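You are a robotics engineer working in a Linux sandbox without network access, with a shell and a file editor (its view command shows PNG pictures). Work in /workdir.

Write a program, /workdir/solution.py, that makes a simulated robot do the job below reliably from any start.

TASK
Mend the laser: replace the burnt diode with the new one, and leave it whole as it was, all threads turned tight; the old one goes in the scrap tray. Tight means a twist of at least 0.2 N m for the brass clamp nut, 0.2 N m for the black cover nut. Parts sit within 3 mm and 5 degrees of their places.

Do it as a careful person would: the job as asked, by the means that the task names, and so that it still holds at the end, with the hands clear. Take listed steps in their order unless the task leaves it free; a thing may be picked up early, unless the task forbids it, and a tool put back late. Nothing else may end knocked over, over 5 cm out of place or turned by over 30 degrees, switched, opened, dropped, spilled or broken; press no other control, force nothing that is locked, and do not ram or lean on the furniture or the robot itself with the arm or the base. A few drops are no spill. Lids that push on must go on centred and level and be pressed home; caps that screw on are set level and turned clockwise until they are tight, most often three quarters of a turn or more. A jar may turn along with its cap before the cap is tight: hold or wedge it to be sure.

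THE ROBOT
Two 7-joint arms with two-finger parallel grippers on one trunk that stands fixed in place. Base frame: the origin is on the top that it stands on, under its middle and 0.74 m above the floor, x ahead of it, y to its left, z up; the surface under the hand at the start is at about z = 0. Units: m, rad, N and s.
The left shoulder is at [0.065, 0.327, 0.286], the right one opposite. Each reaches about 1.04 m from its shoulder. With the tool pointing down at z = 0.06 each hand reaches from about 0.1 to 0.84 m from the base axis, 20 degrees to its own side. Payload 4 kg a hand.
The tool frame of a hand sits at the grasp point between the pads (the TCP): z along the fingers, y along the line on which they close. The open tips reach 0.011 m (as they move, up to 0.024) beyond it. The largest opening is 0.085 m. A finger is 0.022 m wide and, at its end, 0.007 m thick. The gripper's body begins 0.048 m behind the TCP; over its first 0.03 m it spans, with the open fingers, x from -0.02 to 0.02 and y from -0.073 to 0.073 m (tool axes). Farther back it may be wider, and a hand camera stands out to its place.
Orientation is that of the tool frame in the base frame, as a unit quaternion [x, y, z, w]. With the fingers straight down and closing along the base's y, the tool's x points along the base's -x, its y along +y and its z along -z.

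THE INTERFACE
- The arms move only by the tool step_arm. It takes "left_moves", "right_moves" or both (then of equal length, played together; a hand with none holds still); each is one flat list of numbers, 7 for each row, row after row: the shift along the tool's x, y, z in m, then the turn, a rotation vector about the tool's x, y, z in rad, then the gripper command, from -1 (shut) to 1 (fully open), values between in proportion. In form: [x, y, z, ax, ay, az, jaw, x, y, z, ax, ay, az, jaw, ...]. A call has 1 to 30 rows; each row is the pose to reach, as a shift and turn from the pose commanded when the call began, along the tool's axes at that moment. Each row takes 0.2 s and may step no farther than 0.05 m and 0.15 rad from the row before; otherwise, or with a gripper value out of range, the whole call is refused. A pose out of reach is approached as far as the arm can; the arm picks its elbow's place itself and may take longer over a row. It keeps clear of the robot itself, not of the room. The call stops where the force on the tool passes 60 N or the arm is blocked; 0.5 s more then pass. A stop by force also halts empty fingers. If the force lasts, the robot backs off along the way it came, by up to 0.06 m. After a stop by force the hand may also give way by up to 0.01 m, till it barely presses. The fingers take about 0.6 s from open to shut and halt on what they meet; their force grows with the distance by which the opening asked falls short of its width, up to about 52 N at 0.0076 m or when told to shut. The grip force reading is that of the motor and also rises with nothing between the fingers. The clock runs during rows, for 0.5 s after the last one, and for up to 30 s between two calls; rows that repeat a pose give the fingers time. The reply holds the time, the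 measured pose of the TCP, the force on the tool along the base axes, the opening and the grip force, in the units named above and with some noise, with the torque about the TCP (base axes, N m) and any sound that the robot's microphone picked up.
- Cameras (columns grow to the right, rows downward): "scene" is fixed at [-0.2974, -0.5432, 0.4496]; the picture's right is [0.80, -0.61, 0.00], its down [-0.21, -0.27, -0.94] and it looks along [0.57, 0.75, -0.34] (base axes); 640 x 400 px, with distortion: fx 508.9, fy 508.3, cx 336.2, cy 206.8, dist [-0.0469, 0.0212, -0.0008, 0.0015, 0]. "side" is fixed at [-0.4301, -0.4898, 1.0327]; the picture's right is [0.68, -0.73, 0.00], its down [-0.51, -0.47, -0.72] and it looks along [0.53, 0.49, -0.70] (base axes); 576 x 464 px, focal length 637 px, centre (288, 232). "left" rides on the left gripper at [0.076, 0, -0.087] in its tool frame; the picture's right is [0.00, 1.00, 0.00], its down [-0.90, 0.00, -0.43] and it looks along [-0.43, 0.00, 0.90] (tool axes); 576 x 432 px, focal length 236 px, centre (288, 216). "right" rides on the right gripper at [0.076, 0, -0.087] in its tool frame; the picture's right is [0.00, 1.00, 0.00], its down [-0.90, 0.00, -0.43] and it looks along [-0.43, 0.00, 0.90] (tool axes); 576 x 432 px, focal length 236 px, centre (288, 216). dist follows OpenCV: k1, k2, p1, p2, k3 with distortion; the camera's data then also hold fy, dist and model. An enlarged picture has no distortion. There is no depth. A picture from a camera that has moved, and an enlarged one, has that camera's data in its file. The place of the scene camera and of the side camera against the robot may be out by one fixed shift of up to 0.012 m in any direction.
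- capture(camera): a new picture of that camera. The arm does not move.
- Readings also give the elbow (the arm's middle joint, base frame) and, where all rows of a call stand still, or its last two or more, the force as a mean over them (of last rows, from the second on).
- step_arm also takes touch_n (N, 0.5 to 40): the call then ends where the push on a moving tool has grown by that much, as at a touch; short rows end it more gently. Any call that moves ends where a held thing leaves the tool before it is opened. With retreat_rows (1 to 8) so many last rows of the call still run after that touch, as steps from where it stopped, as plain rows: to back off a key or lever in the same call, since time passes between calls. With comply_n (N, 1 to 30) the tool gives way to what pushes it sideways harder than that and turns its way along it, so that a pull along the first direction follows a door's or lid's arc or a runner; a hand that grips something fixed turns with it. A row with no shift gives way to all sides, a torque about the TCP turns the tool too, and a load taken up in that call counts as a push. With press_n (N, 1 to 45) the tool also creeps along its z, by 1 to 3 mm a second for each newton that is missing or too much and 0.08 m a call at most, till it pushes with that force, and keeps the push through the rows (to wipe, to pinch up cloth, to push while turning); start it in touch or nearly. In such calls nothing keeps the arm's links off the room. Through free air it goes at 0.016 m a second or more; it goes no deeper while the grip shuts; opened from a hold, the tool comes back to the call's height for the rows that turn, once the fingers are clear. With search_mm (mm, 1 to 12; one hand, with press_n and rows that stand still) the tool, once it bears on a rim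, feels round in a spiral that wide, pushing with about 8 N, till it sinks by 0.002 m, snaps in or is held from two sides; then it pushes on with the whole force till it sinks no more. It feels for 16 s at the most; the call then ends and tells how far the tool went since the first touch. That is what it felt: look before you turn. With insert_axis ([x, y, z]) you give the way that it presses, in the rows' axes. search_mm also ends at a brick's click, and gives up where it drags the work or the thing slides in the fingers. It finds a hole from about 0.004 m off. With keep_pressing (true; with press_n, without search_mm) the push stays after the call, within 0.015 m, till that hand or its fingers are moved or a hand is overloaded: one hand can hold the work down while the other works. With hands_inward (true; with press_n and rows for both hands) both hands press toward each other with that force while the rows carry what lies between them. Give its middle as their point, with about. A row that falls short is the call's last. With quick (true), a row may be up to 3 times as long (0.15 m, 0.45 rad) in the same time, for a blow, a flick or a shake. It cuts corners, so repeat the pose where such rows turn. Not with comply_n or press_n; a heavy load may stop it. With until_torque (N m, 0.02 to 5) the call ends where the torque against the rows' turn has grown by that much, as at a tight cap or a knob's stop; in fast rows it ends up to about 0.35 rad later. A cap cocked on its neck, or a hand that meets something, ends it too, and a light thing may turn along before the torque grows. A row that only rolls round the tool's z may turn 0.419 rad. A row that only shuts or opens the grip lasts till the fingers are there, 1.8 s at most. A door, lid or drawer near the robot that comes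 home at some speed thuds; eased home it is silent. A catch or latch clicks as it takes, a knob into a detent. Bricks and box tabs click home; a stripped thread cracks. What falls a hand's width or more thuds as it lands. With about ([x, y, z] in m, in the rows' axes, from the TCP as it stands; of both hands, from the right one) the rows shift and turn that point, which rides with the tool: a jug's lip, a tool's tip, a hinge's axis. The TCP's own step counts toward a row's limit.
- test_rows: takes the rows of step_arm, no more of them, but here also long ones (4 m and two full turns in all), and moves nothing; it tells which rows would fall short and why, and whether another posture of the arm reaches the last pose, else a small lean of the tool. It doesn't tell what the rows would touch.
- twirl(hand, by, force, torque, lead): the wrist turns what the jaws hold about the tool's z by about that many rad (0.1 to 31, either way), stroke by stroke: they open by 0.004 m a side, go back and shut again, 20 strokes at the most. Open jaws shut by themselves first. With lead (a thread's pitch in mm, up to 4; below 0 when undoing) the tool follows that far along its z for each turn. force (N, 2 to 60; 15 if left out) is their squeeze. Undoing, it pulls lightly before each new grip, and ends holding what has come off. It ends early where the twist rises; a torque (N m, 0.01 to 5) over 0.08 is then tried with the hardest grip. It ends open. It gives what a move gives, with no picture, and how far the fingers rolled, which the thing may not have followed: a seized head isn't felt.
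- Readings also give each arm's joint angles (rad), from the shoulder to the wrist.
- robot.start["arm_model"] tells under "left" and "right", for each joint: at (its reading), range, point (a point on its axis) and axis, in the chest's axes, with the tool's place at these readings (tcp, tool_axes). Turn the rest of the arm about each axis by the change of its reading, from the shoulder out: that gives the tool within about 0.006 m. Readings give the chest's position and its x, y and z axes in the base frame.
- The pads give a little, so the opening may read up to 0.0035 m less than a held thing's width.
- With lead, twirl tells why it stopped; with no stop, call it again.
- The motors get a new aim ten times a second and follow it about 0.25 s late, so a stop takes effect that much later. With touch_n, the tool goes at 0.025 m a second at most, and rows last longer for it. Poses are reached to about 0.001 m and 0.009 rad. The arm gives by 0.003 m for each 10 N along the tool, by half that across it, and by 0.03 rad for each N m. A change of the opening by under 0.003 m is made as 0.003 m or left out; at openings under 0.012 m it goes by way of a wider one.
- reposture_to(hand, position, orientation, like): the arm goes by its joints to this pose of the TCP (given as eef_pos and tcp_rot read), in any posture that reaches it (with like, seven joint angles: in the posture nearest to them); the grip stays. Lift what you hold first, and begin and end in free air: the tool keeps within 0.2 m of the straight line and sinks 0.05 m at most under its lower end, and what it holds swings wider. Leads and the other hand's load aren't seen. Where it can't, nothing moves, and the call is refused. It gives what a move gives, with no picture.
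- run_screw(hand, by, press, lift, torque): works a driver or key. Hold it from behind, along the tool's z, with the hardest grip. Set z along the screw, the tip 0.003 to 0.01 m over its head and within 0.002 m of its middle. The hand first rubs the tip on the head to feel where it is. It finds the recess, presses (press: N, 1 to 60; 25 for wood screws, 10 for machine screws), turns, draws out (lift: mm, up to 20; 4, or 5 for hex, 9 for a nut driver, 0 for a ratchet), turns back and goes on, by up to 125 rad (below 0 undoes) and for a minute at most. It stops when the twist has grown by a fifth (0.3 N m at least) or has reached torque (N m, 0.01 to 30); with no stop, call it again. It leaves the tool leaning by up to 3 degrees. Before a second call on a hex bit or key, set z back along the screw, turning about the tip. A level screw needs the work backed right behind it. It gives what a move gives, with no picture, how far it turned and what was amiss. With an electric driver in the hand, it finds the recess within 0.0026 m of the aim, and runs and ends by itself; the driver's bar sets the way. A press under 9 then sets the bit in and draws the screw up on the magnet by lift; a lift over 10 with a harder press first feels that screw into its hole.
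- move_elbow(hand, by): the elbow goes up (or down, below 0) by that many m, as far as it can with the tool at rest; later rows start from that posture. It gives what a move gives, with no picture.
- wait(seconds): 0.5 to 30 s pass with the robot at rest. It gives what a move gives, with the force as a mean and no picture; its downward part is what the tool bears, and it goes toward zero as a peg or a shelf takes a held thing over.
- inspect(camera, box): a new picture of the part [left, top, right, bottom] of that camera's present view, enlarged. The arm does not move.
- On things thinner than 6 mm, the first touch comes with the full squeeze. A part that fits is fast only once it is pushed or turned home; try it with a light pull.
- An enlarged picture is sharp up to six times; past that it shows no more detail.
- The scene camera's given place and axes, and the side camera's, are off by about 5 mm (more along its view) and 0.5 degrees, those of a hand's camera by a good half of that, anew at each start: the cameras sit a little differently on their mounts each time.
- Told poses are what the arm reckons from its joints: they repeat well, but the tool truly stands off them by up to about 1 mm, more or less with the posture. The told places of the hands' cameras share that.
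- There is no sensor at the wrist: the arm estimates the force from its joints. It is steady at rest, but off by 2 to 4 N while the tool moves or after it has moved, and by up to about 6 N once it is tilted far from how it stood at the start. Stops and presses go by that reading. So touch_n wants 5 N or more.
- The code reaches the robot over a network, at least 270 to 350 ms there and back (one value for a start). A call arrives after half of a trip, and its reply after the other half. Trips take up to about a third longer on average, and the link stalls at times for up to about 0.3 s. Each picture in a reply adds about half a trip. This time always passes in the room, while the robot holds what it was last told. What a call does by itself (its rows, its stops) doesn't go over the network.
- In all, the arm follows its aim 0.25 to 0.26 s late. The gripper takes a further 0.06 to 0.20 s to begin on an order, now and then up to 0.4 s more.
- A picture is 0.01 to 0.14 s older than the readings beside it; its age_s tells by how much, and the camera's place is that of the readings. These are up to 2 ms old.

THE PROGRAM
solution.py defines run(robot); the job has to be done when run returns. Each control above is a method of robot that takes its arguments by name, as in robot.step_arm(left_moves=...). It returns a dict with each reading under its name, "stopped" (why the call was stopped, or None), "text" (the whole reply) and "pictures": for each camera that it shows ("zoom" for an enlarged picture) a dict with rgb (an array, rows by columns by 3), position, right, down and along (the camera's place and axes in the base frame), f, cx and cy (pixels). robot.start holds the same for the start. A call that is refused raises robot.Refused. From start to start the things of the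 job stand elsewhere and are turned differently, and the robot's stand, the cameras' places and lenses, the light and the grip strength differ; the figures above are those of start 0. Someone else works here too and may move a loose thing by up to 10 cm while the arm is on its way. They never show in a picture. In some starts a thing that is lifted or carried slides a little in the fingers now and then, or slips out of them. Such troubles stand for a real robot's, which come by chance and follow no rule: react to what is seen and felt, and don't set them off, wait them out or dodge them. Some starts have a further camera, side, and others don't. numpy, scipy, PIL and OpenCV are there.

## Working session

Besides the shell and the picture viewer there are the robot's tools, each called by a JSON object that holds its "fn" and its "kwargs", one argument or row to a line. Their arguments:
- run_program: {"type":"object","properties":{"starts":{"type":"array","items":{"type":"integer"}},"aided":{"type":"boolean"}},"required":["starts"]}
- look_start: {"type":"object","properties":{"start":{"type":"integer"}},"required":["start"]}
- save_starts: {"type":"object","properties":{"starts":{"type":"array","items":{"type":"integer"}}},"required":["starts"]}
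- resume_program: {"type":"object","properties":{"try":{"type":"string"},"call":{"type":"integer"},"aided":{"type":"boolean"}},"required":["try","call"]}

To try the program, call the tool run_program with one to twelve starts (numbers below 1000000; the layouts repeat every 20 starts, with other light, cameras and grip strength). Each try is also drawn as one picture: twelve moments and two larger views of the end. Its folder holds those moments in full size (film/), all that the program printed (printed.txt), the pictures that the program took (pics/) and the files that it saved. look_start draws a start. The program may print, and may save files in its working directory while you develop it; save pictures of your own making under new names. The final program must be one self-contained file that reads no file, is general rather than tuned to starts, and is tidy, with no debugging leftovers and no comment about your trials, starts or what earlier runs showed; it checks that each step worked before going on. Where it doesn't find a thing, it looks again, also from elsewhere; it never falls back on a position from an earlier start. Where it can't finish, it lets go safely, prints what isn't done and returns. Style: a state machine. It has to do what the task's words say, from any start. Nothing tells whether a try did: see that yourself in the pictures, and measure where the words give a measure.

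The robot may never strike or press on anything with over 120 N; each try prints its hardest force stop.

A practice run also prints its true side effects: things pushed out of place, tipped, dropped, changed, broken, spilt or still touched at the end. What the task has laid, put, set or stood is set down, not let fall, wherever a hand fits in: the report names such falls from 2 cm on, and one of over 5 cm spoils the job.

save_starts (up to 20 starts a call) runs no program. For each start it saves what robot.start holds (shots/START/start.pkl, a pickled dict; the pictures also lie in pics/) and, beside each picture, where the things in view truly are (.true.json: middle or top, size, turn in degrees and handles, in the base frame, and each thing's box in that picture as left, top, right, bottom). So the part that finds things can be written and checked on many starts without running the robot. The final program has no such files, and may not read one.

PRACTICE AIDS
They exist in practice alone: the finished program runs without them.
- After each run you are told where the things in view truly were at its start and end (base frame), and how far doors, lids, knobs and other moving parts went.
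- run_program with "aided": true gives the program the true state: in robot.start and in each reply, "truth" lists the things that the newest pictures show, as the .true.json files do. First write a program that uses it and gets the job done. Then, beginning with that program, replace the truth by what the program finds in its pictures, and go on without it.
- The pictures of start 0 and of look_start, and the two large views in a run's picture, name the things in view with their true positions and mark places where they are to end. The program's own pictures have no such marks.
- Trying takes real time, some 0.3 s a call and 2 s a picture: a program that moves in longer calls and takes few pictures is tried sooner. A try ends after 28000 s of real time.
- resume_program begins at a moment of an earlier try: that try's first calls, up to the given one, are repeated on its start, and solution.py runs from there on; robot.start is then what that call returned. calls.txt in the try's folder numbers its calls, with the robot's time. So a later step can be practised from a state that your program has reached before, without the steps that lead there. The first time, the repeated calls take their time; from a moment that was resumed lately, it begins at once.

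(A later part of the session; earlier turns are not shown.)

```bash
cd /workdir; sed -n 331,640p src/f_job.py; cat src/z_dev.py
```

```text
        for x, y, z, yaw in ((0.035, 0.07, 0.23, -10), (0.03, -0.08, 0.21, -10), (0, -0.03, 0.2, -90), (-0.01, 0, 0.21, -170)):
            spot = downward(start[0, 3] + x, start[1, 3] + y, z, yaw * DEG)
            if self.arm.go(spot) and self.arm.go(spot):
                views.append(self.look_at(cover, start, 0.0))
        if len(views) < 3:
            raise Trouble("the laser cannot be seen from all sides")
        frame, share, mount = align(cover.edges, views, start, (0.01, 0.01, 0, 0, 0, 0.1),
                                    (0.008, 0.005, 0.003, 0.0018, 0.001, 0.0006), [0.004] * 3 + [0.008] * 3)
        if share < 0.55:
            raise Trouble("the pictures of the laser do not agree")
        self.arm.mount = self.arm.mount @ mount
        self.laser = at_height(frame, 0.0)
        for part in self.parts.values():
            if part.seat and part is not self.parts["diode"]:
                part.place = part.home = self.laser @ pose(part.seat)
        return State.SURVEY

    def survey(self):
        """Map the bare bench top, and find the tray and the new diode."""
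        wanted = [self.parts["tray"], self.parts["diode"]]
        for spot in LOOKOUTS[:2]:
            self.travel(spot)
            view = self.arm.look()
            self.bench.taken |= self.bench.add(view)
            wanted = [part for part in wanted if not self.spot_standing(part, view)]
        self.bench.raise_backdrop(self.laser[0, 3] + 0.1)
        for part in wanted:
            self.hunt(part)
        return State.NEXT

    def next(self):
        if not self.todo:
            return State.DONE
        self.goal, key = self.todo[0]
        self.part, self.sure, self.tries = self.parts[key], True, 0
        self.failed, self.blocked = [], []
        self.parts["diode"].home = self.parts["burnt"].home
        return State.FIND

    def find(self):
        part = self.part
        self.views = []
        if self.sure:
            yaws = [yaw_of(place @ grip) for place, grip in part.usual_grips()]
            spot = self.vantage(part, part.place, yaws + [EASY_YAW, -170 * DEG, -10 * DEG])
            if spot is not None:
                self.travel(spot)
                self.sure = self.see(part, part.place, 0.02, 0.6)
        if not self.views:
            self.hunt(part)
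        return State.GRASP

    def is_at_home(self):
        part = self.part
        off = inverse(part.home) @ part.place
        return np.linalg.norm(off[:2, 3]) < 0.005 and tilt_of(off) < 0.15 and (part.period == 0 or abs(yaw_of(off)) < 0.15)

    def choose_grip(self):
        part = self.part
        if self.is_at_home():
            grips = [Grip(place @ grip, inverse(grip), part.width, part.opening) for place, grip in part.usual_grips()]
        else:
            relief = self.relief(part)
            if not part.is_tall:
                relief.add_clutter(part, self.views[-1])
            grips = grips_on(part, relief, self.goal is Goal.ON, self.failed)
        for grip in itertools.islice(grips, 60):
            if self.can_reach(grip.tool):
                return grip
        raise Trouble(f"the {part.name} is out of reach")

    def grasp(self):
        part, arm = self.part, self.arm
        before = part.place = self.standing()
        grip = self.choose_grip()
        self.failed.append(grip.tool)
        arm.set_opening(grip.opening)
        self.travel(shifted(grip.tool, z=0.03))
        arm.must_go(shifted(grip.tool, z=0.03), stride=0.02, **({} if self.sure else {"touch_n": 12}))
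        if not self.see(part, before, 0.008, 0.25) and (
                len(self.views) < 2 or shows_colour(part, self.look_at(part, before, 0.008), before, teal)):
            raise Trouble(f"the {part.name} is no longer there")
        part.place = self.standing()
        if gap(before, part.place)[0] > 0.008:
            raise Trouble(f"the {part.name} has moved")
        at_home = self.is_at_home()
        if at_home and self.goal is not Goal.ON and not self.tries:
            part.home = level(*part.place[:2, 3], part.seat[2], yaw_of(part.place))
        elif at_home and isinstance(part, Nut):
            part.place[:2, 3] = part.home[:2, 3]
        turn = turn_of(part.place @ inverse(before))[2]
        target = level(*carry(part.place, part.middle), turn) @ pose(-carry(before, part.middle)) @ grip.tool
        arm.settle(shifted(target, z=0.02), within=0.0007)
        if not arm.go(target, stride=0.003, touch_n=10) and arm.tool[2, 3] > target[2, 3] + 0.004:
            raise Trouble(f"the fingers met something beside the {part.name}")
        arm.settle(at_height(target, arm.aim[2, 3]) if arm.stopped else target, within=0.0006)
        error = inverse(arm.tool) @ target
        self.close(grip, pose(error[:3, 3] * (1, 0, 1), turn_of(error) * (0, 1, 0)) @ grip.held)
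        return State.LOOSEN if at_home and isinstance(part, Nut) else State.LIFT

    def loosen(self):
        arm = self.arm
        start = (arm.aim @ self.held)[:3, 3]
        first, last = arm.roll_range(arm.aim)
        stroke, turned = first, 0.0
        while turned < 1.8 * THREAD:
            turned -= arm.roll(stroke, -stroke * LEAD)
            self.check_grip()
            if self.comes_off():
                return State.LIFT
            grip = self.regrip_nut(start + (0, 0, min(turned, THREAD) * LEAD), last - first)
            self.close(grip, grip.held)
            stroke = first - last
        raise Trouble(f"the {self.part.name} does not come off")

    def lift(self):
        part, arm = self.part, self.arm
        rise = part.lift + 0.008 if self.sure else 0.04
        if not arm.go(shifted(arm.aim, z=rise), stride=0.004, touch_n=25):
            self.check_grip()
            raise Trouble(f"the {part.name} is stuck")
        self.check_grip()
        self.failed = []
        if self.goal is Goal.ON and part.can_mount(self.held):
            return State.FIT
        return State.SCRAP if self.goal is Goal.SCRAP and self.put()[1] else State.PARK

    def free_place(self):
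        """A frame on the bench for the held part; if it can be, one that the harder parts will not need."""
        part, others = self.part, self.others(self.part)
        kept = []
        for goal, key in itertools.takewhile(lambda step: self.parts[step[1]] is not part, NEED_ROOM):
            later = copy.copy(self.parts[key])
            if (goal, key) in self.todo:
                tools = [later.grip] + [HALF_TURN @ later.grip] * (goal is Goal.ON)
                later.place, later.spare = self.bench.spot(later, tools, others + kept), 0.0
                kept += [later] * (later.place is not None)
        for later in kept:
            later.is_tall = False
        tool, right = self.put()
        both = [tool, shifted(part.grip, z=-part.foot)] if right else [tool]
        spots = (self.bench.spot(part, tools, around) for tools, around in ((both, others + kept), (both, others), ([tool], others)))
        return next((spot for spot in spots if spot is not None), None)

    def park(self):
        """Set the part down on the bench, as nearly right way up as this grip allows."""
        relief = self.relief(self.part)
        for _ in range(20):
            frame = self.free_place()
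            if frame is None:
                break
            target = frame @ self.put()[0]
            hand = carry(shifted(target, z=0.002), hand_points(self.grip.width, self.grip.opening))
            if relief.clash(hand) < 1 and self.can_reach(target):
                self.travel(target)
                if self.set_down(frame):
                    if self.sure and self.goal is Goal.OFF:
                        return State.CHECK
                    self.tries += 1
                    return State.FIND
            self.bench.bar(frame)
        self.bench.barred[:] = False
        raise Trouble(f"there is no room for the {self.part.name}")

    def tray_place(self):
        """A frame in the tray at which the arm can set the burnt diode down."""
        tray, relief, tool = self.parts["tray"].place, self.relief(self.part), self.put()[0]
        away = tray[:2, 3] - SHOULDER
        x, y = tray[:2, 3] + 0.008 * away / np.linalg.norm(away)
        heading = np.arctan2(away[1], away[0]) - yaw_of(tool)
        hand = carry(shifted(tool, z=0.002), hand_points(self.grip.width, self.grip.opening))
        frames = [level(x, y, Tray.floor + 0.025 * np.sin(abs(pitch) * DEG), heading + turn * DEG) @ pose(turn=(pitch * DEG, 0, 0))
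                  for pitch in (0, 15, -20) for turn in (0, -25, 25, -50, 50, -75, 75, -110, 110, 180)]
        for frame in sorted(frames, key=lambda frame: int(relief.clash(carry(frame, hand)))):
            if self.can_reach(frame @ tool):
                return frame
        raise Trouble("the scrap tray is out of reach")

    def scrap(self):
        tray = self.parts["tray"]
        for _ in range(4):
            before, frame = tray.place, self.tray_place()
            self.travel(frame @ self.put()[0])
            if not self.see(tray, before, 0.02, 0.4):
                self.hunt(tray)
            elif gap(before, tray.place)[0] < 0.008 and self.set_down(frame):
                return State.CHECK
        raise Trouble("the burnt diode cannot be laid in the tray")

    def mount_pose(self, home):
        """The tool's pose that brings the held part to a pose, as it now lies in the hand."""
        if not self.measure_held() or not self.part.can_mount(self.held):
            raise Trouble(f"the {self.part.name} needs another grip")
        return home @ inverse(self.held)

    def fit(self):
        part, arm = self.part, self.arm
        home, hover = part.home, part.lift + 0.004
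        if isinstance(part, Nut):
            home, hover = level(*home[:2, 3], home[2, 3] + THREAD * LEAD, EASY_YAW), 0.009
        self.travel(home @ inverse(self.held))
        target = self.mount_pose(home)
        arm.must_go(at_height(target, arm.aim[2, 3]))
        if not arm.go(shifted(target, z=hover), stride=0.005, touch_n=10):
            raise Trouble(f"something is in the way of the {part.name}")
        offsets = [(0, 0), (0.0014, 0), (-0.0014, 0), (0, 0.0014), (0, -0.0014), (0, 0)]
        while offsets:
            target = shifted(self.mount_pose(home), *offsets.pop(0))
            arm.settle(shifted(target, z=hover), self.held[:3, 3])
            height = arm.sink(target, 0.004)
            self.check_grip()
            if height < 0.0022:
                if isinstance(part, Nut):
                    return State.TIGHTEN
                self.leave()
                return State.CHECK
            pushed = (arm.tool - target)[:2, 3]
            offsets.sort(key=lambda offset: -pushed @ offset)
            arm.must_go(shifted(target, z=hover), stride=0.005)
        raise Trouble(f"the {part.name} does not go home")

    def tighten(self):
        arm = self.arm
        start = (arm.aim @ self.held)[:3, 3]
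        first, last = arm.roll_range(arm.aim)
        rolled, turned, engaged = 0.0, 0.0, False
        while turned < 1.8 * THREAD:
            if not engaged:
                arm.play([shifted(arm.aim, z=-0.002)])
            stroke = last - rolled
            angle = arm.roll(stroke, -stroke * LEAD, 0.4 if turned + stroke < THREAD - 4 else 0.2, until_torque=0.35)
            self.check_grip()
            rolled, turned = rolled + angle, turned + angle
            seated = arm.stopped or turned > THREAD + 4
            engaged = engaged or not self.comes_off()
            if not engaged and turned > 15:
                raise Trouble(f"the {self.part.name} does not take its thread")
            grip = self.regrip_nut(start - (0, 0, min(turned, THREAD) * LEAD * engaged), first - rolled)
            wrist = arm.wrist
            if seated and self.turn_tight(grip) > TIGHT_ENOUGH:
                if turned < 0.7 * THREAD:
                    raise Trouble(f"the {self.part.name} binds on its thread")
                arm.must_go(shifted(arm.aim, z=0.035), stride=0.01)
                return State.CHECK
            rolled, turned = first + wrist - arm.wrist, turned + wrist - arm.wrist
            self.close(grip, grip.held)
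        raise Trouble(f"the {self.part.name} does not come tight")

    def check(self):
        """See that the part is where this step should have left it."""
        part = self.part
        if not self.see(part, part.place, 0.012, 0.3):
            raise Trouble(f"the {part.name} is not where it was put")
        if self.goal is Goal.ON:
            off = inverse(part.home) @ part.place
            if np.linalg.norm(off[:3, 3]) > 0.003 or tilt_of(off) > 5 * DEG:
                raise Trouble(f"the {part.name} does not sit right")
        self.todo.pop(0)
        return State.NEXT

    # ---- the machine

    def recover(self, state):
        """Where to go on after a trouble. What is still in the fingers is never let fall."""
        arm, part = self.arm, self.part
        self.sure = False
        arm.play([arm.aim] * 2)
        if self.held is not None and arm.opening > 0.004:
            self.grip = self.grip._replace(width=arm.opening)
            if state in (State.FIT, State.SCRAP, State.PARK) and self.tries < TRIES:
                return State.PARK
            height = carry(arm.tool @ self.held, part.hull)[:, 2].min()
            arm.go(shifted(arm.aim, z=-height - 0.003), stride=0.004, touch_n=10)
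            self.release()
        elif self.held is not None:
            part.place, self.held = arm.tool @ self.held, None
        height = max(arm.aim[2, 3], CLEARANCE + 0.03)
        if not arm.go(at_height(arm.aim, height), stride=0.01) and state in (State.LOOSEN, State.TIGHTEN):
            arm.go(downward(*arm.aim[:3, 3], EASY_YAW), downward(*arm.aim[:2, 3], height, EASY_YAW))
        return State.FIND if part else state

    def run(self):
        state = State.CLEAR
        while state is not State.DONE and self.tries < TRIES:
            try:
                state = getattr(self, state.name.lower())()
            except (Trouble, self.robot.Refused) as trouble:
                print(f"{state.name.lower()}: {trouble}")
                self.tries += 1
                state = self.recover(state)
        self.arm.go(at_height(self.arm.aim, 0.3))
        for goal, key in self.todo:
            print(f"not done: {goal.value} the {self.parts[key].name}")
        if not self.todo:
            print("the laser is mended")


def run(robot):
    Job(robot).run()


# ======== development hooks
import pickle, os, time, sys, traceback
np.set_printoptions(precision=4, suppress=True, linewidth=200)
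DEV = dict(n=0, job=None, truth={}, t=0.0, state='', call=0)
def _fmt(T): return f"({T[0,3]*1000:.1f},{T[1,3]*1000:.1f},{T[2,3]*1000:.1f}|y{yaw_of(T)/DEG:.1f} t{tilt_of(T)/DEG:.1f})"
_log = open('log.txt', 'w', buffering=1)
def LOG(*a): print(f"[{DEV['call']} {DEV['t']:.0f}]", *a, file=_log)
_print = print
def print(*a, **k):
    _print(*a, **k)
    if 'file' not in k: LOG('PRINT', *a)
class _Robot:
    def __init__(s, r): s._r = r; s.start = r.start; s.Refused = r.Refused
    def __getattr__(s, name):
        def call(**kw):
            DEV['call'] += 1
            try: o = getattr(s._r, name)(**kw)
            except s.Refused as e:
                LOG('REFUSED', name, e); raise
            DEV['t'] = o.get('time_s', DEV['t']); DEV['o'] = o if 'right_eef_pos' in o else DEV.get('o')
            if name == 'test_rows' and 'short' in o['text']: LOG('    test', o['text'][:170].replace('right hand would fall short: ', ''))
            if o.get('stopped'): LOG('    stop', o['stopped'].replace('(right hand): ', '').replace('stopped in ', '')[:60], o.get('right_eef_pos'), 'w', o.get('right_grip_width'), o.get('right_ft_force'), o.get('right_wrist_torque'))
            if 'sound' in o['text'].lower() or 'microph' in o['text'].lower(): LOG('    SOUND', [l for l in o['text'].split('\n') if 'sound' in l.lower() or 'microph' in l.lower()])
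            if 'truth' in o and o.get('pictures'): DEV['truth'] = o['truth']
            return o
        return call
_look = Arm.look
def look(self, point=None, radius=0.0):
    v = _look(self, point, radius); DEV['n'] += 1; v.n = DEV['n']; j = DEV['job']
    os.makedirs('views', exist_ok=True)
    pic = dict(f=v.focal, cx=v.centre[0] + .5, cy=v.centre[1] + .5, right=v.told[:3, 0], down=v.told[:3, 1], along=v.told[:3, 2], position=v.told[:3, 3])
    pickle.dump(dict(pic=pic, jpg=cv2.imencode('.png', v.rgb.astype(np.uint8))[1], opening=v.opening, mount=self.mount, state=DEV['state'], truth=DEV['truth'], laser=j.laser,
                     part=[k for k, p in j.parts.items() if p is j.part], held=j.held, places={k: p.place for k, p in j.parts.items()}), open(f"views/{v.n:03d}.pkl", 'wb'))
    return v
Arm.look = look
_align = align
def align(*a, **k):
    r = _align(*a, **k); DEV.setdefault('shares', []).append(round(r[1], 2)); return r
def _near(part, T):
    names = {'red cover': 'red laser cover', 'heat shield': 'copper heat shield', 'clamp bar': 'green clamp bar', 'new diode': 'diode'}
    c = [t for t in DEV['truth'] if t['name'] == names.get(part.name, part.name) and 'centre' in t]
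    if not c: return ''
    t = min(c, key=lambda t: np.linalg.norm(np.array(t['centre'][:2]) - T[:2, 3])); return f"truth {t['centre']} {t.get('yaw')} {t.get('tilt')}"
_recognise = recognise
def recognise(part, view, guess, *a, **k):
    DEV['shares'] = []; r = _recognise(part, view, guess, *a, **k); j = DEV['job']
    off = ''
    if r is not None and part.home is not None and gap(r, part.home)[0] < 0.02: off = 'off' + _fmt(inverse(part.home) @ r)
    LOG(f"  see#{view.n}", part.name, 'None guess ' + _fmt(guess) if r is None else _fmt(r), off, DEV['shares'], _near(part, guess if r is None else r)); return r
_locate = locate
def locate(part, views, around, *a, **k):
    DEV['shares'] = []; t = time.process_time(); r = _locate(part, views, around, *a, **k)
    LOG(f"  locate#{[v.n for v in views]}", part.name, f'None {around * 1000}' if r is None else _fmt(r) + f' up {r[2,:3].round(2)} mid {(carry(r, part.middle)*1000).round(1)}', 'max', max(DEV['shares'] or [0]), f'{time.process_time()-t:.1f}s', _near(part, pose(around) if r is None else r)); return r
_cg = Job.choose_grip
def choose_grip(self):
    t = time.process_time(); g = _cg(self); p = self.part
    LOG('  grip', _fmt(g.tool), f'lean {np.arcsin(g.tool[2,0])/DEG:.0f} w {g.width} o {g.opening:.4f} mountable {p.can_mount(g.held)} put {best_put(p, g.held, g.width)[0]:.2f} {time.process_time()-t:.1f}s'); return g
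Job.choose_grip = choose_grip
_sd = Job.set_down
def set_down(self, frame):
    r = _sd(self, frame); LOG('  set_down', _fmt(frame), r, 'sure', self.sure, 'tool', _fmt(self.arm.tool), 'place', _fmt(self.part.place), 'q', DEV['o']['right_joint angles']); return r
Job.set_down = set_down
_stw = Arm.steady_twist
def steady_twist(self):
    r = _stw(self); LOG(f"  steady {r:.3f}"); return r
Arm.steady_twist = steady_twist
_tt = Job.turn_tight
def turn_tight(self, grip):
    r = _tt(self, grip); LOG(f"  TURN_TIGHT {r:.3f}"); return r
Job.turn_tight = turn_tight
_pih = pose_in_hand
def pose_in_hand(part, view, held):
    DEV['shares'] = []; r = _pih(part, view, held)
    LOG(f"  held#{view.n}", part.name, None if r is None else 'change' + _fmt(inverse(held) @ r) + ' vs nominal' + _fmt(part.grip @ r), DEV['shares'][:8], 'w', view.opening); return r
_sink = Arm.sink
def sink(self, target, *a):
    r = _sink(self, target, *a); LOG(f"  sink {r*1000:.1f} lateral", (self.tool - target)[:2, 3] * 1000, DEV['o']['right_ft_force']); return r
Arm.sink = sink
_roll = Arm.roll
def roll(self, angle, *a, **k):
    r = _roll(self, angle, *a, **k); o = DEV['o']
    if self.jaw < -0.9: LOG(f"    roll {angle:.2f}->{r:.2f} z {self.tool[2,3]*1000:.1f} aim {self.aim[2,3]*1000:.1f} w {self.opening} tw {self.twist} q7 {self.wrist}", o['right_ft_force'], 'elb', o['right_elbow'][2])
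    return r
Arm.roll = roll
_st = Job.standing
def standing(self):
    DEV['shares'] = []; r = _st(self); LOG('  standing', _fmt(r), 'moved', (r - self.part.place)[:3, 3] * 1000, DEV['shares']); return r
Job.standing = standing
_co = Job.comes_off
def comes_off(self):
    z = self.arm.tool[2, 3]; r = _co(self); LOG(f"    pull {(self.arm.tool[2,3]-z)*1000:.1f}", DEV['o']['right_ft_force'][2], r); return r
Job.comes_off = comes_off
def _wrap_state(name):
    f = getattr(Job, name)
    def g(self):
        DEV['state'] = name; LOG(name.upper(), self.part.name if self.part else '', 'at', _fmt(self.arm.tool), 'w', self.arm.opening)
        if name == DEV.get('stop_at'): self.todo = []; return State.DONE
        os.makedirs('states', exist_ok=True); snap = dict(vars(self)); snap.pop('robot'); a = snap.pop('arm'); snap['part'] = [k for k, p in self.parts.items() if p is self.part]
        snap['parts'] = {k: (p.home, p.place) for k, p in self.parts.items()}; snap['views'] = []; snap['grip'] = self.grip and tuple(self.grip); snap['bench'] = vars(self.bench); snap['goal'] = self.goal and self.goal.name; snap['todo'] = len(self.todo)
        pickle.dump((name, snap, a.aim, a.jaw, a.mount), open(f"states/{DEV['call']:04d}{name}.pkl", 'wb'))
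        r = f(self)
        if name == 'clear': LOG('  left', DEV['o']['left_joint angles'], DEV['o']['left_elbow'], DEV['o']['left_eef_pos'])
        if name == 'calibrate': LOG('  laser', _fmt(self.laser), 'mount', self.arm.mount[:3, 3] * 1000, turn_of(self.arm.mount) / DEG, DEV['shares'][-1], _near(self.parts['cover'], self.laser))
        return r
    setattr(Job, name, g)
for _s in State:
    if _s is not State.DONE: _wrap_state(_s.name.lower())
def restore(j, path):
    name, snap, j.arm.aim, j.arm.jaw, j.arm.mount = pickle.load(open(path, 'rb'))
    for k, (h, p) in snap.pop('parts').items(): j.parts[k].home, j.parts[k].place = h, p
    vars(j.bench).update(snap.pop('bench')); snap['part'] = j.parts[snap['part'][0]] if snap['part'] else None
    snap['goal'] = snap['goal'] and Goal[snap['goal']]; snap['todo'] = STEPS[len(STEPS) - snap['todo']:]; snap['grip'] = snap['grip'] and Grip(*snap['grip']); vars(j).update(snap)
    Job.clear = lambda self: State[name.upper()]
def run(robot):
    global j
    j = DEV['job'] = Job(_Robot(robot))
    if os.path.exists('/workdir/devcfg.py'): exec(open('/workdir/devcfg.py').read(), globals())
    try: j.run()
    except Exception:
        print(traceback.format_exc()[-900:])
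    print('time', DEV['t'], 'calls', DEV['call'], 'pics', DEV['n'], 'cpu', round(time.process_time()))
```

```bash
cd /workdir; cat lg.sh; ls runs | tail -12; grep -n "DROP\|PRINT" runs/028_start4/log.txt | cut -c1-200
```

```text
#!/bin/bash
# lg.sh run from_call to_call : compact log
awk -v a=${2:-0} -v b=${3:-99999} '{c=substr($1,2)+0; if(c>=a&&c<=b)print}' runs/$1/log.txt | grep -v "${X:-roll \|pull \|NEXT\|standing}" | sed -e 's/black cover nut/BNUT/;s/brass clamp nut/YNUT/;s/ truth / T/;s/, /,/g;s/ at (/ (/;s/|y-\?0\.0 /|/g' | cut -c1-${C:-170}
026_start10
026_start2
027_start0
027_start14
027_start4
027_start5
027_start8
027_start9
028_start15
028_start16
028_start4
028_start7
35:[98 204] DROP black cover nut (209.5,-1.2,134.5|y-4.2 t0.4) laser [ 0.0498 -0.172 ]
61:[153 298] DROP black cover nut (230.4,-23.1,134.7|y-95.7 t0.2) laser [ 0.0709 -0.194 ]
84:[222 452] PRINT grasp: the black cover nut is not in the fingers
217:[570 1085] PRINT GAVE UP black cover nut
332:[870 1592] DROP brass clamp nut (231.2,-21.1,136.1|y-21.7 t0.4) laser [ 0.0715 -0.1918]
359:[937 1741] PRINT park: a pose was out of reach
397:[1038 1942] PRINT grasp: the brass clamp nut is no longer there
463:[1221 2305] PRINT GAVE UP brass clamp nut
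473:[1236 2329] DROP clamp bar (300.8,134.3,135.4|y-12.7 t0.4) laser [ 0.1313 -0.0342]
618:[1620 3142] PRINT GAVE UP clamp bar
661:[1679 3284] PRINT find: the burnt diode is nowhere to be seen
672:[1704 3354] DROP burnt diode (202.8,103.4,152.8|y0.0 t5.8) laser [ 0.0433 -0.0696]
698:[1758 3461] DROP burnt diode (195.8,15.1,143.4|y-173.0 t0.2) laser [ 0.0357 -0.1504]
729:[1826 3610] DROP new diode (226.6,198.1,144.9|y128.1 t15.5) laser [0.0666 0.028 ]
759:[1882 3716] DROP new diode (194.5,292.4,151.3|y-63.5 t7.2) laser [0.0332 0.1208]
779:[1925 3799] PRINT time 3799.2 calls 1925 pics 321 cpu 853
```

```bash
cd /workdir; for s in 7 15 16; do echo == $s; grep "DROP\|PRINT" runs/028_start$s/log.txt | cut -c1-170; done
```

```text
== 7
[97 208] DROP black cover nut (271.4,-93.1,135.9|y-57.2 t0.0) laser [ 0.0622 -0.3128]
[246 550] PRINT find: the black cover nut is nowhere to be seen
[408 922] PRINT find: the black cover nut is nowhere to be seen
[567 1262] PRINT find: the black cover nut is nowhere to be seen
[569 1279] PRINT GAVE UP black cover nut
[715 1554] PRINT park: stopped in row 7 (right hand): the held thing left the tool; the comma
[823 1763] DROP brass clamp nut (251.0,-1.3,134.3|y-21.6 t0.3) laser [ 0.042  -0.2211]
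[1199 2505] PRINT GAVE UP brass clamp nut
[1213 2529] DROP clamp bar (283.0,-151.8,134.7|y-83.8 t0.2) laser [ 0.0728 -0.3617]
[1270 2634] DROP clamp bar (201.0,141.0,134.8|y-87.2 t0.2) laser [-0.0084 -0.0682]
[1321 2737] DROP clamp bar (183.6,163.4,136.1|y-66.7 t0.3) laser [-0.0292 -0.0473]
[1372 2830] DROP burnt diode (228.0,234.4,107.1|y-0.5 t0.1) laser [0.019  0.0102]
[1425 2923] DROP burnt diode (221.7,207.6,143.7|y6.3 t0.3) laser [ 0.0132 -0.0171]
[1448 2975] PRINT lift: the burnt diode is not in the fingers
[1512 3117] DROP new diode (380.6,134.2,146.4|y163.0 t0.1) laser [ 0.1602 -0.082 ]
[1566 3219] DROP new diode (182.7,8.5,143.5|y51.3 t0.2) laser [-0.0224 -0.2144]
[1698 3619] PRINT find: the new diode is nowhere to be seen
[1756 3778] PRINT time 3777.7 calls 1756 pics 517 cpu 1295
== 15
[97 209] DROP black cover nut (265.6,9.4,135.0|y22.0 t0.3) laser [ 0.0055 -0.1104]
[216 443] DROP black cover nut (536.1,-270.5,135.3|y-90.1 t0.2) laser [ 0.2758 -0.3908]
[270 527] DROP black cover nut (286.8,-207.0,135.3|y-90.9 t0.3) laser [ 0.0265 -0.3268]
[517 990] DROP brass clamp nut (282.6,-116.7,135.3|y-63.8 t0.0) laser [ 0.0225 -0.2366]
[568 1074] DROP brass clamp nut (248.6,108.4,134.3|y-98.4 t0.5) laser [-0.0113 -0.0116]
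[728 1416] PRINT find: the brass clamp nut is nowhere to be seen
[879 1767] PRINT find: the brass clamp nut is nowhere to be seen
[1025 2114] PRINT find: the brass clamp nut is nowhere to be seen
[1027 2131] PRINT GAVE UP brass clamp nut
[1041 2156] DROP clamp bar (291.0,-179.7,135.3|y-89.6 t0.2) laser [ 0.0309 -0.2892]
[1416 2920] PRINT GAVE UP clamp bar
[1431 2943] DROP burnt diode (349.5,-175.4,151.7|y0.1 t25.0) laser [ 0.0895 -0.2907]
[1488 3072] DROP burnt diode (285.0,-64.9,146.1|y90.0 t21.3) laser [ 0.025  -0.1869]
[1536 3171] PRINT grasp: the fingers met something beside the new diode
[1563 3248] DROP new diode (304.7,-72.0,145.2|y-55.0 t7.5) laser [ 0.0458 -0.1935]
[1617 3351] DROP new diode (277.2,-59.0,142.5|y0.0 t0.4) laser [ 0.0172 -0.1839]
[1658 3432] PRINT time 3431.7 calls 1658 pics 465 cpu 1032
== 16
[101 218] DROP black cover nut (325.5,-64.1,135.5|y-4.2 t0.1) laser [ 0.015  -0.1337]
[269 554] DROP black cover nut (405.0,-275.6,135.0|y-90.0 t0.5) laser [ 0.0944 -0.3456]
[322 638] DROP black cover nut (310.3,-194.8,135.4|y-92.1 t0.2) laser [-0.0003 -0.2642]
[630 1225] PRINT park: the heat shield is not in the fingers
[744 1443] DROP brass clamp nut (299.5,-133.8,134.6|y-70.4 t0.1) laser [-0.011  -0.2035]
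[770 1490] PRINT park: stopped in row 5 (right hand): the held thing left the tool; the comma
[895 1720] DROP brass clamp nut (305.0,-150.6,135.5|y-91.9 t0.1) laser [-0.0056 -0.2205]
[940 1786] PRINT grasp: the brass clamp nut is no longer there
[963 1836] DROP brass clamp nut (291.6,-6.2,136.9|y-100.1 t9.0) laser [-0.0184 -0.0732]
[1015 1927] PRINT lift: the clamp bar is not in the fingers
[1038 1976] DROP clamp bar (291.1,-180.0,135.4|y-89.7 t0.2) laser [-0.0196 -0.2398]
[1092 2074] PRINT lift: the clamp bar is not in the fingers
[1119 2140] DROP clamp bar (292.4,48.0,134.9|y146.5 t0.6) laser [-0.0205 -0.0201]
[1171 2238] DROP clamp bar (299.2,55.9,135.4|y-12.7 t0.4) laser [-0.0207 -0.0118]
[1225 2337] DROP burnt diode (335.5,-2.1,152.6|y0.1 t8.1) laser [ 0.025  -0.0733]
[1279 2452] DROP burnt diode (319.6,-242.0,86.4|y90.4 t54.6) laser [ 0.009  -0.3116]
[1306 2505] PRINT park: stopped in row 5 (right hand): the held thing left the tool; the comma
[1359 2610] DROP new diode (365.4,51.4,143.4|y-54.0 t0.2) laser [ 0.0506 -0.0215]
[1413 2714] DROP new diode (329.2,-1.0,142.6|y-0.1 t0.3) laser [ 0.0187 -0.0753]
[1455 2797] PRINT time 2797.4 calls 1455 pics 258 cpu 552
```

```bash
cd /workdir; X="roll \|pull \|NEXT\|standing\|FIND\|LIFT\|GRASP" C=210 ./lg.sh 028_start4 150 570
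```

```text
[153 298] DROP BNUT (230.4,-23.1,134.7|y-95.7 t0.2) laser [ 0.0709 -0.194 ]
[154 299] park: dropped on purpose
[160 304]   locate#[23] BNUT None [323.4209 -15.69    21.5   ] max 0.38 1.7s T[0.267,0.175,0.013] 124.0 90
[161 304]   locate#[24] BNUT None [323.4209   5.31    21.5   ] max 0.38 1.9s T[0.267,0.175,0.013] 124.0 90
[162 304]   locate#[25] BNUT None [326.4209 -26.19     7.5   ] max 0.36 1.9s T[0.267,0.175,0.013] 124.0 90
[163 304]   locate#[26] BNUT None [323.4209   9.81     7.5   ] max 0.38 1.9s T[0.267,0.175,0.013] 124.0 90
[164 304]   locate#[27] BNUT None [323.4209 -36.69    21.5   ] max 0.33 1.9s T[0.267,0.175,0.013] 124.0 90
[168 323]   locate#[29] BNUT None [285.9209 -27.69     7.5   ] max 0.52 1.5s T[0.267,0.175,0.013] 124.0 90
[169 323]   locate#[30] BNUT (327.3,-26.0,24.4|y179.5 t116.7) up [-0.89 -0.   -0.45] mid [320.6 -26.   21.1] max 0.65 1.8s T[0.267,0.175,0.013] 124.0 90
[175 338]   locate#[31,32] BNUT None [320.6103 -25.9714  21.06  ] max 0.74 3.6s T[0.267,0.175,0.013] 124.0 90
[180 353]   locate#[34] BNUT None [105.9209  65.31     7.5   ] max 0.41 1.6s T[0.16,0.238,0.11] -90.0 0
[181 353]   locate#[35] BNUT (114.0,69.0,14.5|y-180.0 t56.7) up [-0.84 -0.    0.55] mid [107.7  69.   18.6] max 0.56 1.6s T[0.16,0.238,0.11] -90.0 0
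[189 376]   locate#[36,37] BNUT None [107.7283  69.0191  18.5864] max 0.58 3.6s T[0.16,0.238,0.11] -90.0 0
[193 384]   locate#[39] BNUT (331.6,-16.0,25.7|y178.8 t110.5) up [-0.94 -0.01 -0.35] mid [324.6 -15.9  23.1] max 0.62 1.8s T[0.267,0.175,0.013] 124.0 90
[200 403]   locate#[40,41] BNUT None [324.5542 -15.8662  23.0663] max 0.61 3.9s T[0.267,0.175,0.013] 124.0 90
[204 410]   locate#[43] BNUT (257.6,219.7,-0.5|y9.2 t85.4) up [-1.   -0.    0.08] mid [265.  220.8   0.1] max 0.73 1.9s T[0.267,0.175,0.013] 124.0 90
[210 424]   locate#[44,45] BNUT (258.6,212.5,17.1|y10.6 t103.3) up [-0.97  0.03 -0.23] mid [265.7 213.9  15.4] max 0.79 4.0s T[0.267,0.175,0.013] 124.0 90
[211 424]   grip (270.6,214.8,39.1|y11.0 t155.0) lean 25 w 0.0256 o 0.0346 mountable False put 1.06 1.3s
[215 442]   see#46 BNUT None guess (258.6,212.5,17.1|y10.6 t103.4)  [0.33,0.14,0.37,0.52] T[0.267,0.175,0.013] 124.0 90
[222 452] PRINT grasp: the BNUT is not in the fingers
[228 462]   locate#[49] BNUT (160.6,239.1,104.1|t1.2) up [0.02 0.01 1.  ] mid [160.4 239.1 111.6] max 1.0 1.4s T[0.16,0.238,0.11] -90.0 0
[229 462]   locate#[50] BNUT (160.5,239.2,104.0|t1.2) up [0.02 0.01 1.  ] mid [160.3 239.1 111.5] max 1.0 1.5s T[0.16,0.238,0.11] -90.0 0
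[230 462]   locate#[51] BNUT (272.7,178.8,12.6|y-145.7 t90.3) up [-1.    0.   -0.01] mid [266.5 174.6  12.5] max 0.76 1.5s T[0.267,0.175,0.013] 124.0 90
[236 479]   locate#[52,53] BNUT (272.9,179.8,14.6|y-146.5 t90.5) up [-1.   -0.   -0.01] mid [266.6 175.6  14.6] max 0.91 4.8s T[0.267,0.175,0.013] 124.0 90
[237 479]   grip (264.7,174.3,33.9|y33.5 t155.0) lean 25 w 0.0256 o 0.0346 mountable False put 1.13 1.3s
[241 495]   see#54 BNUT (272.7,179.1,17.1|y-146.5 t90.6)  [0.92] T[0.267,0.175,0.013] 124.0 90
[247 506] PARK BNUT (264.0,174.4,74.4|y33.3 t155.1) w 0.0255
[252 519]   held#55 BNUT change(0.6,-0.3,-0.0|t0.0) vs nominal(16.8,-0.3,15.6|y-0.2 t115.4) [0.97] w 0.0255
[258 527]   sink 1.8 lateral [-0.238  -0.3059] [-0.4,-1.8,4.6]
[260 530]   set_down (345.0,-200.0,0.0|y-90.0 t0.0) True sure False tool (345.3,-190.0,68.1|y-90.1 t154.4) place (344.8,-200.3,14.4|y-89.8 t89.8) q [-0.73,0.874,-1.117,2.353,0.993,0.386,0.469]
[264 534]   locate#[57] BNUT (340.4,-200.1,16.8|y89.7 t90.6) up [-1.   -0.   -0.01] mid [ 340.4 -192.6   16.8] max 0.89 1.7s T[0.34,-0.193,0.013] 0.0 90
[270 546]   locate#[58,59] BNUT (340.2,-200.6,12.0|y89.9 t90.7) up [-1.   -0.   -0.01] mid [ 340.2 -193.1   11.9] max 0.94 4.6s T[0.34,-0.193,0.013] 0.0 90
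[271 546]   grip (340.2,-190.6,30.2|y-90.1 t180.0) lean -0 w 0.0256 o 0.0346 mountable False put 1.01 1.1s
[275 562]   see#60 BNUT (340.4,-199.9,13.3|y90.1 t90.9)  [0.91] T[0.34,-0.193,0.013] 0.0 90
[283 575] PARK BNUT (340.3,-190.8,70.5|y-90.2 t179.8) w 0.0251
[287 583]   held#61 BNUT change(0.2,-0.2,0.0|t0.4) vs nominal(10.2,-0.2,11.0|y-0.1 t90.7) [0.91] w 0.0251
[295 594]   sink -0.4 lateral [ 0.4685 -0.0406] [1.2,-0.2,4.4]
[297 597]   set_down (340.0,-200.0,0.0|y-90.0 t0.0) True sure False tool (340.3,-189.7,64.3|y-90.1 t179.4) place (340.5,-200.0,12.2|y-89.7 t90.2) q [-0.241,0.716,-0.993,2.251,0.993,0.707,0.094]
[301 600]   locate#[63] BNUT (340.1,-199.8,14.8|y89.8 t90.5) up [-1.   -0.   -0.01] mid [ 340.1 -192.3   14.7] max 0.91 1.7s T[0.339,-0.193,0.013] 0.0 90
[307 612]   locate#[64,65] BNUT (340.2,-200.0,11.9|y90.0 t90.7) up [-1.   -0.   -0.01] mid [ 340.2 -192.5   11.8] max 0.92 4.1s T[0.339,-0.193,0.013] 0.0 90
[308 612]   grip (340.2,-190.0,30.2|y-90.0 t180.0) lean -0 w 0.0256 o 0.0346 mountable False put 1.01 1.1s
[312 628]   see#66 BNUT (340.2,-199.0,13.0|y90.1 t90.9)  [0.85] T[0.339,-0.193,0.013] 0.0 90
[317 638] PARK BNUT (341.1,-189.9,70.3|y-89.9 t179.7) w 0.0247
[321 647]   held#67 BNUT change(-0.3,-0.1,0.0|t0.5) vs nominal(10.1,-0.1,10.8|y-0.1 t90.6) [0.9] w 0.0247
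[329 657]   sink -0.6 lateral [-0.0245  0.0537] [1.2,0.1,0.7]
[331 660]   set_down (340.0,-200.0,0.0|y-90.0 t0.0) True sure False tool (340.0,-190.4,64.7|y-90.0 t179.4) place (340.0,-199.9,12.1|y-89.9 t90.0) q [-0.232,0.702,-0.972,2.25,0.967,0.693,0.126]
[335 663]   locate#[69] BNUT (339.7,-199.3,14.4|y89.7 t90.5) up [-1.   -0.   -0.01] mid [ 339.7 -191.8   14.4] max 0.91 1.7s T[0.339,-0.192,0.013] 0.0 90
[341 674]   locate#[70,71] BNUT (340.1,-199.5,12.3|y89.8 t90.7) up [-1.   -0.   -0.01] mid [ 340.1 -192.    12.2] max 0.89 3.5s T[0.339,-0.192,0.013] 0.0 90
[342 674]   grip (340.1,-189.5,30.2|y-90.2 t180.0) lean -0 w 0.0256 o 0.0346 mountable False put 1.01 0.9s
[346 690]   see#72 BNUT (340.0,-198.4,13.2|y89.9 t90.9)  [0.83] T[0.339,-0.192,0.013] 0.0 90
[351 699] PARK BNUT (340.8,-189.8,70.3|y-90.2 t179.8) w 0.0251
[355 707]   held#73 BNUT change(-0.8,-0.1,0.0|t0.7) vs nominal(10.2,-0.1,9.9|y-0.1 t90.4) [0.89] w 0.0251
[363 717]   sink -0.6 lateral [0.4652 0.3956] [0.2,-1.2,1.6]
[365 720]   set_down (340.0,-200.0,0.0|y-90.0 t0.0) True sure False tool (340.0,-189.7,66.0|y-90.0 t179.4) place (340.4,-199.6,12.0|y-90.1 t89.8) q [-0.227,0.691,-0.96,2.248,0.949,0.684,0.141]
[369 723]   locate#[75] BNUT (340.7,-199.2,16.5|y89.7 t90.6) up [-1.   -0.   -0.01] mid [ 340.7 -191.7   16.4] max 0.86 1.6s T[0.34,-0.192,0.013] 0.0 90
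[375 734]   locate#[76,77] BNUT (340.6,-199.4,11.9|y89.9 t90.7) up [-1.   -0.   -0.01] mid [ 340.6 -191.9   11.8] max 0.93 4.0s T[0.34,-0.192,0.013] 0.0 90
[376 734]   grip (340.6,-189.4,30.2|y-90.1 t180.0) lean -0 w 0.0256 o 0.0346 mountable False put 1.01 0.8s
[380 750]   see#78 BNUT (340.7,-198.7,12.9|y90.1 t90.9)  [0.87] T[0.34,-0.192,0.013] 0.0 90
[385 760] PARK BNUT (340.7,-189.9,70.3|y-90.1 t179.9) w 0.0247
[389 768]   held#79 BNUT change(-0.4,-0.1,0.0|t0.6) vs nominal(9.6,-0.1,10.1|t90.3) [0.89] w 0.0247
[397 778]   sink -0.7 lateral [ 0.5986 -0.026 ] [0.8,-1.0,1.4]
[399 780]   set_down (340.0,-200.0,0.0|y-90.0 t0.0) True sure False tool (340.2,-190.4,65.3|y-90.0 t179.8) place (340.6,-200.1,12.0|y-90.0 t90.2) q [-0.211,0.682,-0.941,2.248,0.941,0.679,0.15]
[403 784]   locate#[81] BNUT (340.2,-200.2,13.9|y89.7 t90.5) up [-1.   -0.   -0.01] mid [ 340.2 -192.7   13.8] max 0.91 1.4s T[0.34,-0.193,0.013] 0.0 90
[409 794]   locate#[82,83] BNUT (340.2,-200.0,13.1|y89.7 t90.7) up [-1.    0.05 -0.01] mid [ 340.2 -192.5   13. ] max 0.93 4.1s T[0.34,-0.193,0.013] 0.0 90
[410 794]   grip (340.2,-190.0,30.6|y-90.3 t180.0) lean -0 w 0.0256 o 0.0346 mountable False put 1.01 1.0s
[414 810]   see#84 BNUT (340.5,-199.1,13.2|y89.8 t90.9)  [0.88] T[0.34,-0.193,0.013] 0.0 90
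[419 820] PARK BNUT (341.1,-190.7,70.2|y-89.6 t179.9) w 0.0251
[423 828]   held#85 BNUT change(-0.8,-0.2,0.0|t0.6) vs nominal(9.7,-0.2,9.9|y-0.2 t90.2) [0.89] w 0.0251
[431 837]   sink -0.6 lateral [0.4834 0.293 ] [0.6,-0.3,0.5]
[433 840]   set_down (340.0,-200.0,0.0|y-90.0 t0.0) True sure False tool (340.7,-190.5,65.4|y-89.8 t179.7) place (340.5,-199.7,12.1|y-90.1 t90.2) q [-0.195,0.674,-0.923,2.248,0.934,0.67,0.157]
[437 844]   locate#[87] BNUT (340.1,-199.1,17.0|y89.8 t90.6) up [-1.   -0.   -0.01] mid [ 340.1 -191.6   16.9] max 0.89 1.5s T[0.339,-0.192,0.013] 0.0 90
[443 855]   locate#[88,89] BNUT (340.0,-199.5,12.7|y89.5 t90.8) up [-1.    0.01 -0.01] mid [ 340.  -192.    12.6] max 0.92 3.5s T[0.339,-0.192,0.013] 0.0 90
[444 855]   grip (340.0,-189.5,30.2|y-90.4 t180.0) lean -0 w 0.0256 o 0.0346 mountable False put 1.01 0.9s
[448 870]   see#90 BNUT (340.0,-198.8,13.3|y89.7 t90.9)  [0.81] T[0.339,-0.192,0.013] 0.0 90
[453 880] PARK BNUT (339.9,-189.4,70.2|y-90.5 t179.7) w 0.0251
[457 888]   held#91 BNUT change(-0.7,-0.1,0.0|t0.0) vs nominal(10.3,-0.1,10.5|y0.2 t90.8) [0.91] w 0.0251
[465 898]   sink -0.7 lateral [ 0.5685 -0.3251] [0.1,-0.5,3.9]
[467 901]   set_down (340.0,-200.0,0.0|y-90.0 t0.0) True sure False tool (340.2,-189.9,64.6|y-90.5 t179.1) place (340.4,-200.4,11.9|y-90.3 t89.9) q [-0.208,0.672,-0.916,2.251,0.918,0.649,0.173]
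[471 904]   locate#[93] BNUT (339.8,-199.9,14.3|y89.3 t90.5) up [-1.   -0.   -0.01] mid [ 339.9 -192.4   14.2] max 0.91 1.3s T[0.339,-0.193,0.013] 0.0 90
[477 915]   locate#[94,95] BNUT (339.8,-199.8,13.0|y89.4 t90.7) up [-1.    0.01 -0.01] mid [ 339.9 -192.3   12.9] max 0.94 2.8s T[0.339,-0.193,0.013] 0.0 90
[478 915]   grip (339.9,-189.8,30.4|y-90.6 t180.0) lean -0 w 0.0256 o 0.0346 mountable False put 1.01 0.7s
[482 929]   see#96 BNUT (340.0,-199.1,13.5|y89.5 t90.9)  [0.86] T[0.339,-0.193,0.013] 0.0 90
[488 940] PARK BNUT (340.4,-189.2,70.8|y-90.1 t180.0) w 0.0247
[492 948]   held#97 BNUT change(1.9,-0.1,-0.0|t2.0) vs nominal(10.3,-0.1,12.6|y-0.1 t88.6) [0.94] w 0.0247
[500 958]   sink -1.0 lateral [0.3927 0.0578] [0.8,0.1,4.0]
[502 961]   set_down (340.0,-200.0,0.0|y-90.0 t0.0) True sure False tool (339.9,-190.0,61.8|y-90.0 t178.7) place (340.4,-200.0,11.8|y-90.1 t90.4) q [-0.143,0.667,-0.878,2.243,0.925,0.668,0.145]
[506 964]   locate#[99] BNUT (340.2,-199.6,14.7|y89.6 t90.5) up [-1.   -0.   -0.01] mid [ 340.2 -192.1   14.7] max 0.92 1.5s T[0.34,-0.192,0.013] 0.0 90
[512 976]   locate#[100,101] BNUT (340.4,-199.7,13.0|y89.7 t90.8) up [-1.   -0.   -0.01] mid [ 340.5 -192.2   12.9] max 0.94 3.7s T[0.34,-0.192,0.013] 0.0 90
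[513 976]   grip (340.5,-189.7,30.4|y-90.3 t180.0) lean -0 w 0.0256 o 0.0346 mountable False put 1.01 0.9s
[517 991]   see#102 BNUT (340.6,-198.8,13.4|y89.9 t91.0)  [0.85] T[0.34,-0.192,0.013] 0.0 90
[522 1001] PARK BNUT (340.9,-190.3,71.0|y-89.6 t179.8) w 0.0251
[526 1009]   held#103 BNUT change(-1.7,-0.2,0.0|t0.7) vs nominal(10.1,-0.2,9.5|y-0.4 t90.3) [0.9] w 0.0251
[534 1019]   sink -0.8 lateral [ 0.0985 -0.2283] [0.5,-0.3,5.0]
[536 1022]   set_down (340.0,-200.0,0.0|y-90.0 t0.0) True sure False tool (339.7,-190.7,65.3|y-89.6 t179.4) place (340.1,-200.2,11.8|y-90.0 t89.8) q [-0.18,0.649,-0.878,2.257,0.897,0.627,0.206]
[540 1026]   locate#[105] BNUT (330.7,-199.3,17.5|y89.8 t90.6) up [-1.   -0.   -0.01] mid [ 330.8 -191.8   17.4] max 0.87 1.8s T[0.33,-0.193,0.013] 0.0 90
[546 1038]   locate#[106,107] BNUT (330.3,-200.0,13.9|y89.6 t90.9) up [-1.   -0.   -0.02] mid [ 330.3 -192.5   13.8] max 0.91 4.5s T[0.33,-0.193,0.013] 0.0 90
[547 1038]   grip (330.3,-190.0,31.3|y-90.4 t180.0) lean -0 w 0.0256 o 0.0346 mountable False put 1.01 1.1s
[551 1054]   see#108 BNUT (330.5,-198.8,14.4|y89.8 t91.0)  [0.84] T[0.33,-0.193,0.013] 0.0 90
[556 1064] PARK BNUT (331.2,-190.1,70.6|y-89.9 t180.0) w 0.0255
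[560 1072]   held#109 BNUT change(-0.2,-0.1,0.0|t0.9) vs nominal(10.1,-0.1,10.7|y-0.2 t90.4) [0.9] w 0.0255
[568 1082]   sink -0.4 lateral [0.1987 0.2355] [-0.5,-0.6,0.3]
[570 1085]   set_down (340.0,-200.0,0.0|y-90.0 t0.0) True sure False tool (340.1,-189.9,65.1|y-89.9 t179.7) place (340.2,-199.7,12.2|y-90.0 t89.8) q [-0.166,0.649,-0.867,2.246,0.881,0.635,0.211]
[570 1085] PRINT GAVE UP BNUT
```

```bash
cd /workdir; ls runs/028_start4/states | sed -n 20,50p | tr '\n' ' '; ls v | tr '\n' ' '; cat v/t13.py | head -50; cat v/sv.py
```

```text
0224find.pkl 0236grasp.pkl 0246lift.pkl 0247park.pkl 0260find.pkl 0270grasp.pkl 0282lift.pkl 0283park.pkl 0297find.pkl 0307grasp.pkl 0316lift.pkl 0317park.pkl 0331find.pkl 0341grasp.pkl 0350lift.pkl 0351park.pkl 0365find.pkl 0375grasp.pkl 0384lift.pkl 0385park.pkl 0399find.pkl 0409grasp.pkl 0418lift.pkl 0419park.pkl 0433find.pkl 0443grasp.pkl 0452lift.pkl 0453park.pkl 0467find.pkl 0477grasp.pkl 0487lift.pkl a.jpg a.png b.jpg b1.jpg b2.jpg b3.jpg cfg_drop.py e1.py ed.py layouts.py left0.jpg left1.jpg m0.npy m1.py m2.py reg.py right0.jpg right1.jpg scene0.jpg scene1.jpg show_views.py side0.jpg side1.jpg src_021 src_025 sv.py t1.py t10.py t11.py t12.py t13.py t2.py t3.py t4.py t5.py t6.py t7.py t8.py t9.py vz.py # offline packing test with a fake arm
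exec(open('/workdir/v/vz.py').read())
import time
class R:
    class Refused(Exception): pass
    start=pickle.load(open('/workdir/shots/0/start.pkl','rb'))
ims=[];labs=[];seen=set()
for run in sorted(glob.glob(sys.argv[1] if len(sys.argv)>1 else 'runs/02[0-9]_start*'),reverse=True):
    s=int(run.split('start')[1])%20
    fs=[x for x in sorted(glob.glob(run+'/states/*')) if 'next' in x]
    if s in seen or not fs: continue
    name,snap,*_=pickle.load(open(fs[0],'rb'))
    if 'bench' not in snap or np.shape(snap['bench'].get('bare'))!=PLAN.shape[:2] or 'diode' not in snap['parts']: continue
    seen.add(s); j=Job(R); j.laser=snap['laser']
    for k in ('bare','taken'): setattr(j.bench,k,snap['bench'][k])
    for k,(h,p) in snap['parts'].items(): j.parts[k].home,j.parts[k].place=h,p
    j.bench.raise_backdrop(j.laser[0,3]+0.1); out=[]; t=time.time()
    im=np.dstack([j.bench.bare*90+np.minimum(j.bench.backdrop,.3)*500,j.bench.bare*90,j.bench.bare*90]).astype(np.uint8); im=cv2.resize(im,None,fx=4,fy=4,interpolation=0)
    def px(P): return np.round(((P[:,:2]-PLAN[0,0,:2])/CELL+.5)*4).astype(np.int32)
    j.arm.can_go=lambda *a:True
    for goal,k in STEPS[:6]+[STEPS[7]]:
        p=j.part=j.parts[k]; j.goal=goal; j.todo=STEPS[STEPS.index((goal,k)):]
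        j.held=inverse(p.grip); j.grip=Grip(None,j.held,p.width,p.opening); j.arm.aim=shifted(j.laser@pose(p.seat)@p.grip,z=0.03); j.arm.wrist=0
        for tries in range(20):
            fr=j.free_place()
            if fr is None: break
            tg=fr@j.put()[0]; hand=carry(shifted(tg,z=0.002),hand_points(p.width,p.opening))
            if j.relief(p).clash(hand)<1 and j.can_reach(tg): break
            j.bench.bar(fr)
        if fr is None: out.append(k+':NONE'); continue
        w=j.route(tg); ri=[i for i,x in enumerate(j.routes(tg)) if len(x)==len(w) and np.allclose(x,w)][0]
        p.place=tg@j.held; out.append(f"{k[:3]}({fr[0,3]:.2f},{fr[1,3]:.2f},{yaw_of(tg)/DEG:.0f},t{tries},r{ri}{'H' if max(x[2,3] for x in w)>.3 else ''})")
        cv2.polylines(im,[cv2.convexHull(px(carry(p.place,p.hull)))],True,(0,255,255),2)
    j.held=None; bad=[]
    for k,p in j.parts.items():
        if k in('tray','burnt'): continue
        j.part=p; j.arm.aim=shifted(j.laser,z=0.1)@downward(0,0,0,-90*DEG)
        us=[pl@g for pl,g in p.usual_grips()]; rel=j.relief(p)
        ok=[rel.clash(carry(u,hand_points(p.width,p.opening)))==0 and j.can_reach(u) for u in us]
        if not any(ok) or j.vantage(p,p.place,[yaw_of(u) for u in us]) is None: bad.append(k)
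    print(s,f'L{j.laser[0,3]:.2f},{j.laser[1,3]:.2f}',*out,'BAD' if bad else '',*bad,f'{time.time()-t:.0f}s')
    ims.append(np.ascontiguousarray(im.transpose(1,0,2)[::-1,::-1][130:750,60:780])); labs.append(str(s))
mont(ims,'/workdir/v/a.jpg',5,380,327,labs)
# sv.py run n n n ... : montage of saved views with model overlay
exec(open('/workdir/v/vz.py').read())
def lv(run,n):
    d=pickle.load(open(f'/workdir/runs/{run}/views/{n:03d}.pkl','rb')); p=d['pic']; p['rgb']=cv2.imdecode(d['jpg'],1)
    return View(p,d['opening'],d['mount']),d
if __name__=='__main__' and sys.argv[0].endswith('sv.py'):
    ims=[];labs=[];P=make_parts(); run=None
    for a in sys.argv[1:]:
        if 'start' in a: run=a; continue
        v,d=lv(run,int(a)); E=[]
        if d['part'] and os.environ.get('OV'):
            p=P[d['part'][0]]; T=v.tool@d['held'] if d['held'] is not None else d['places'][d['part'][0]]
            E=[placed(p.edges,T,v)]
        ims.append(draw(v,E,mask=False)); labs.append(f"{run[-3:]} #{a} {d['state']}")
    c=min(len(ims),4 if len(ims)>6 or len(ims)==4 else 3); w=int(os.environ.get('W',440))
    mont(ims,'/workdir/v/a.jpg',c,w,w*3//4,labs)
```

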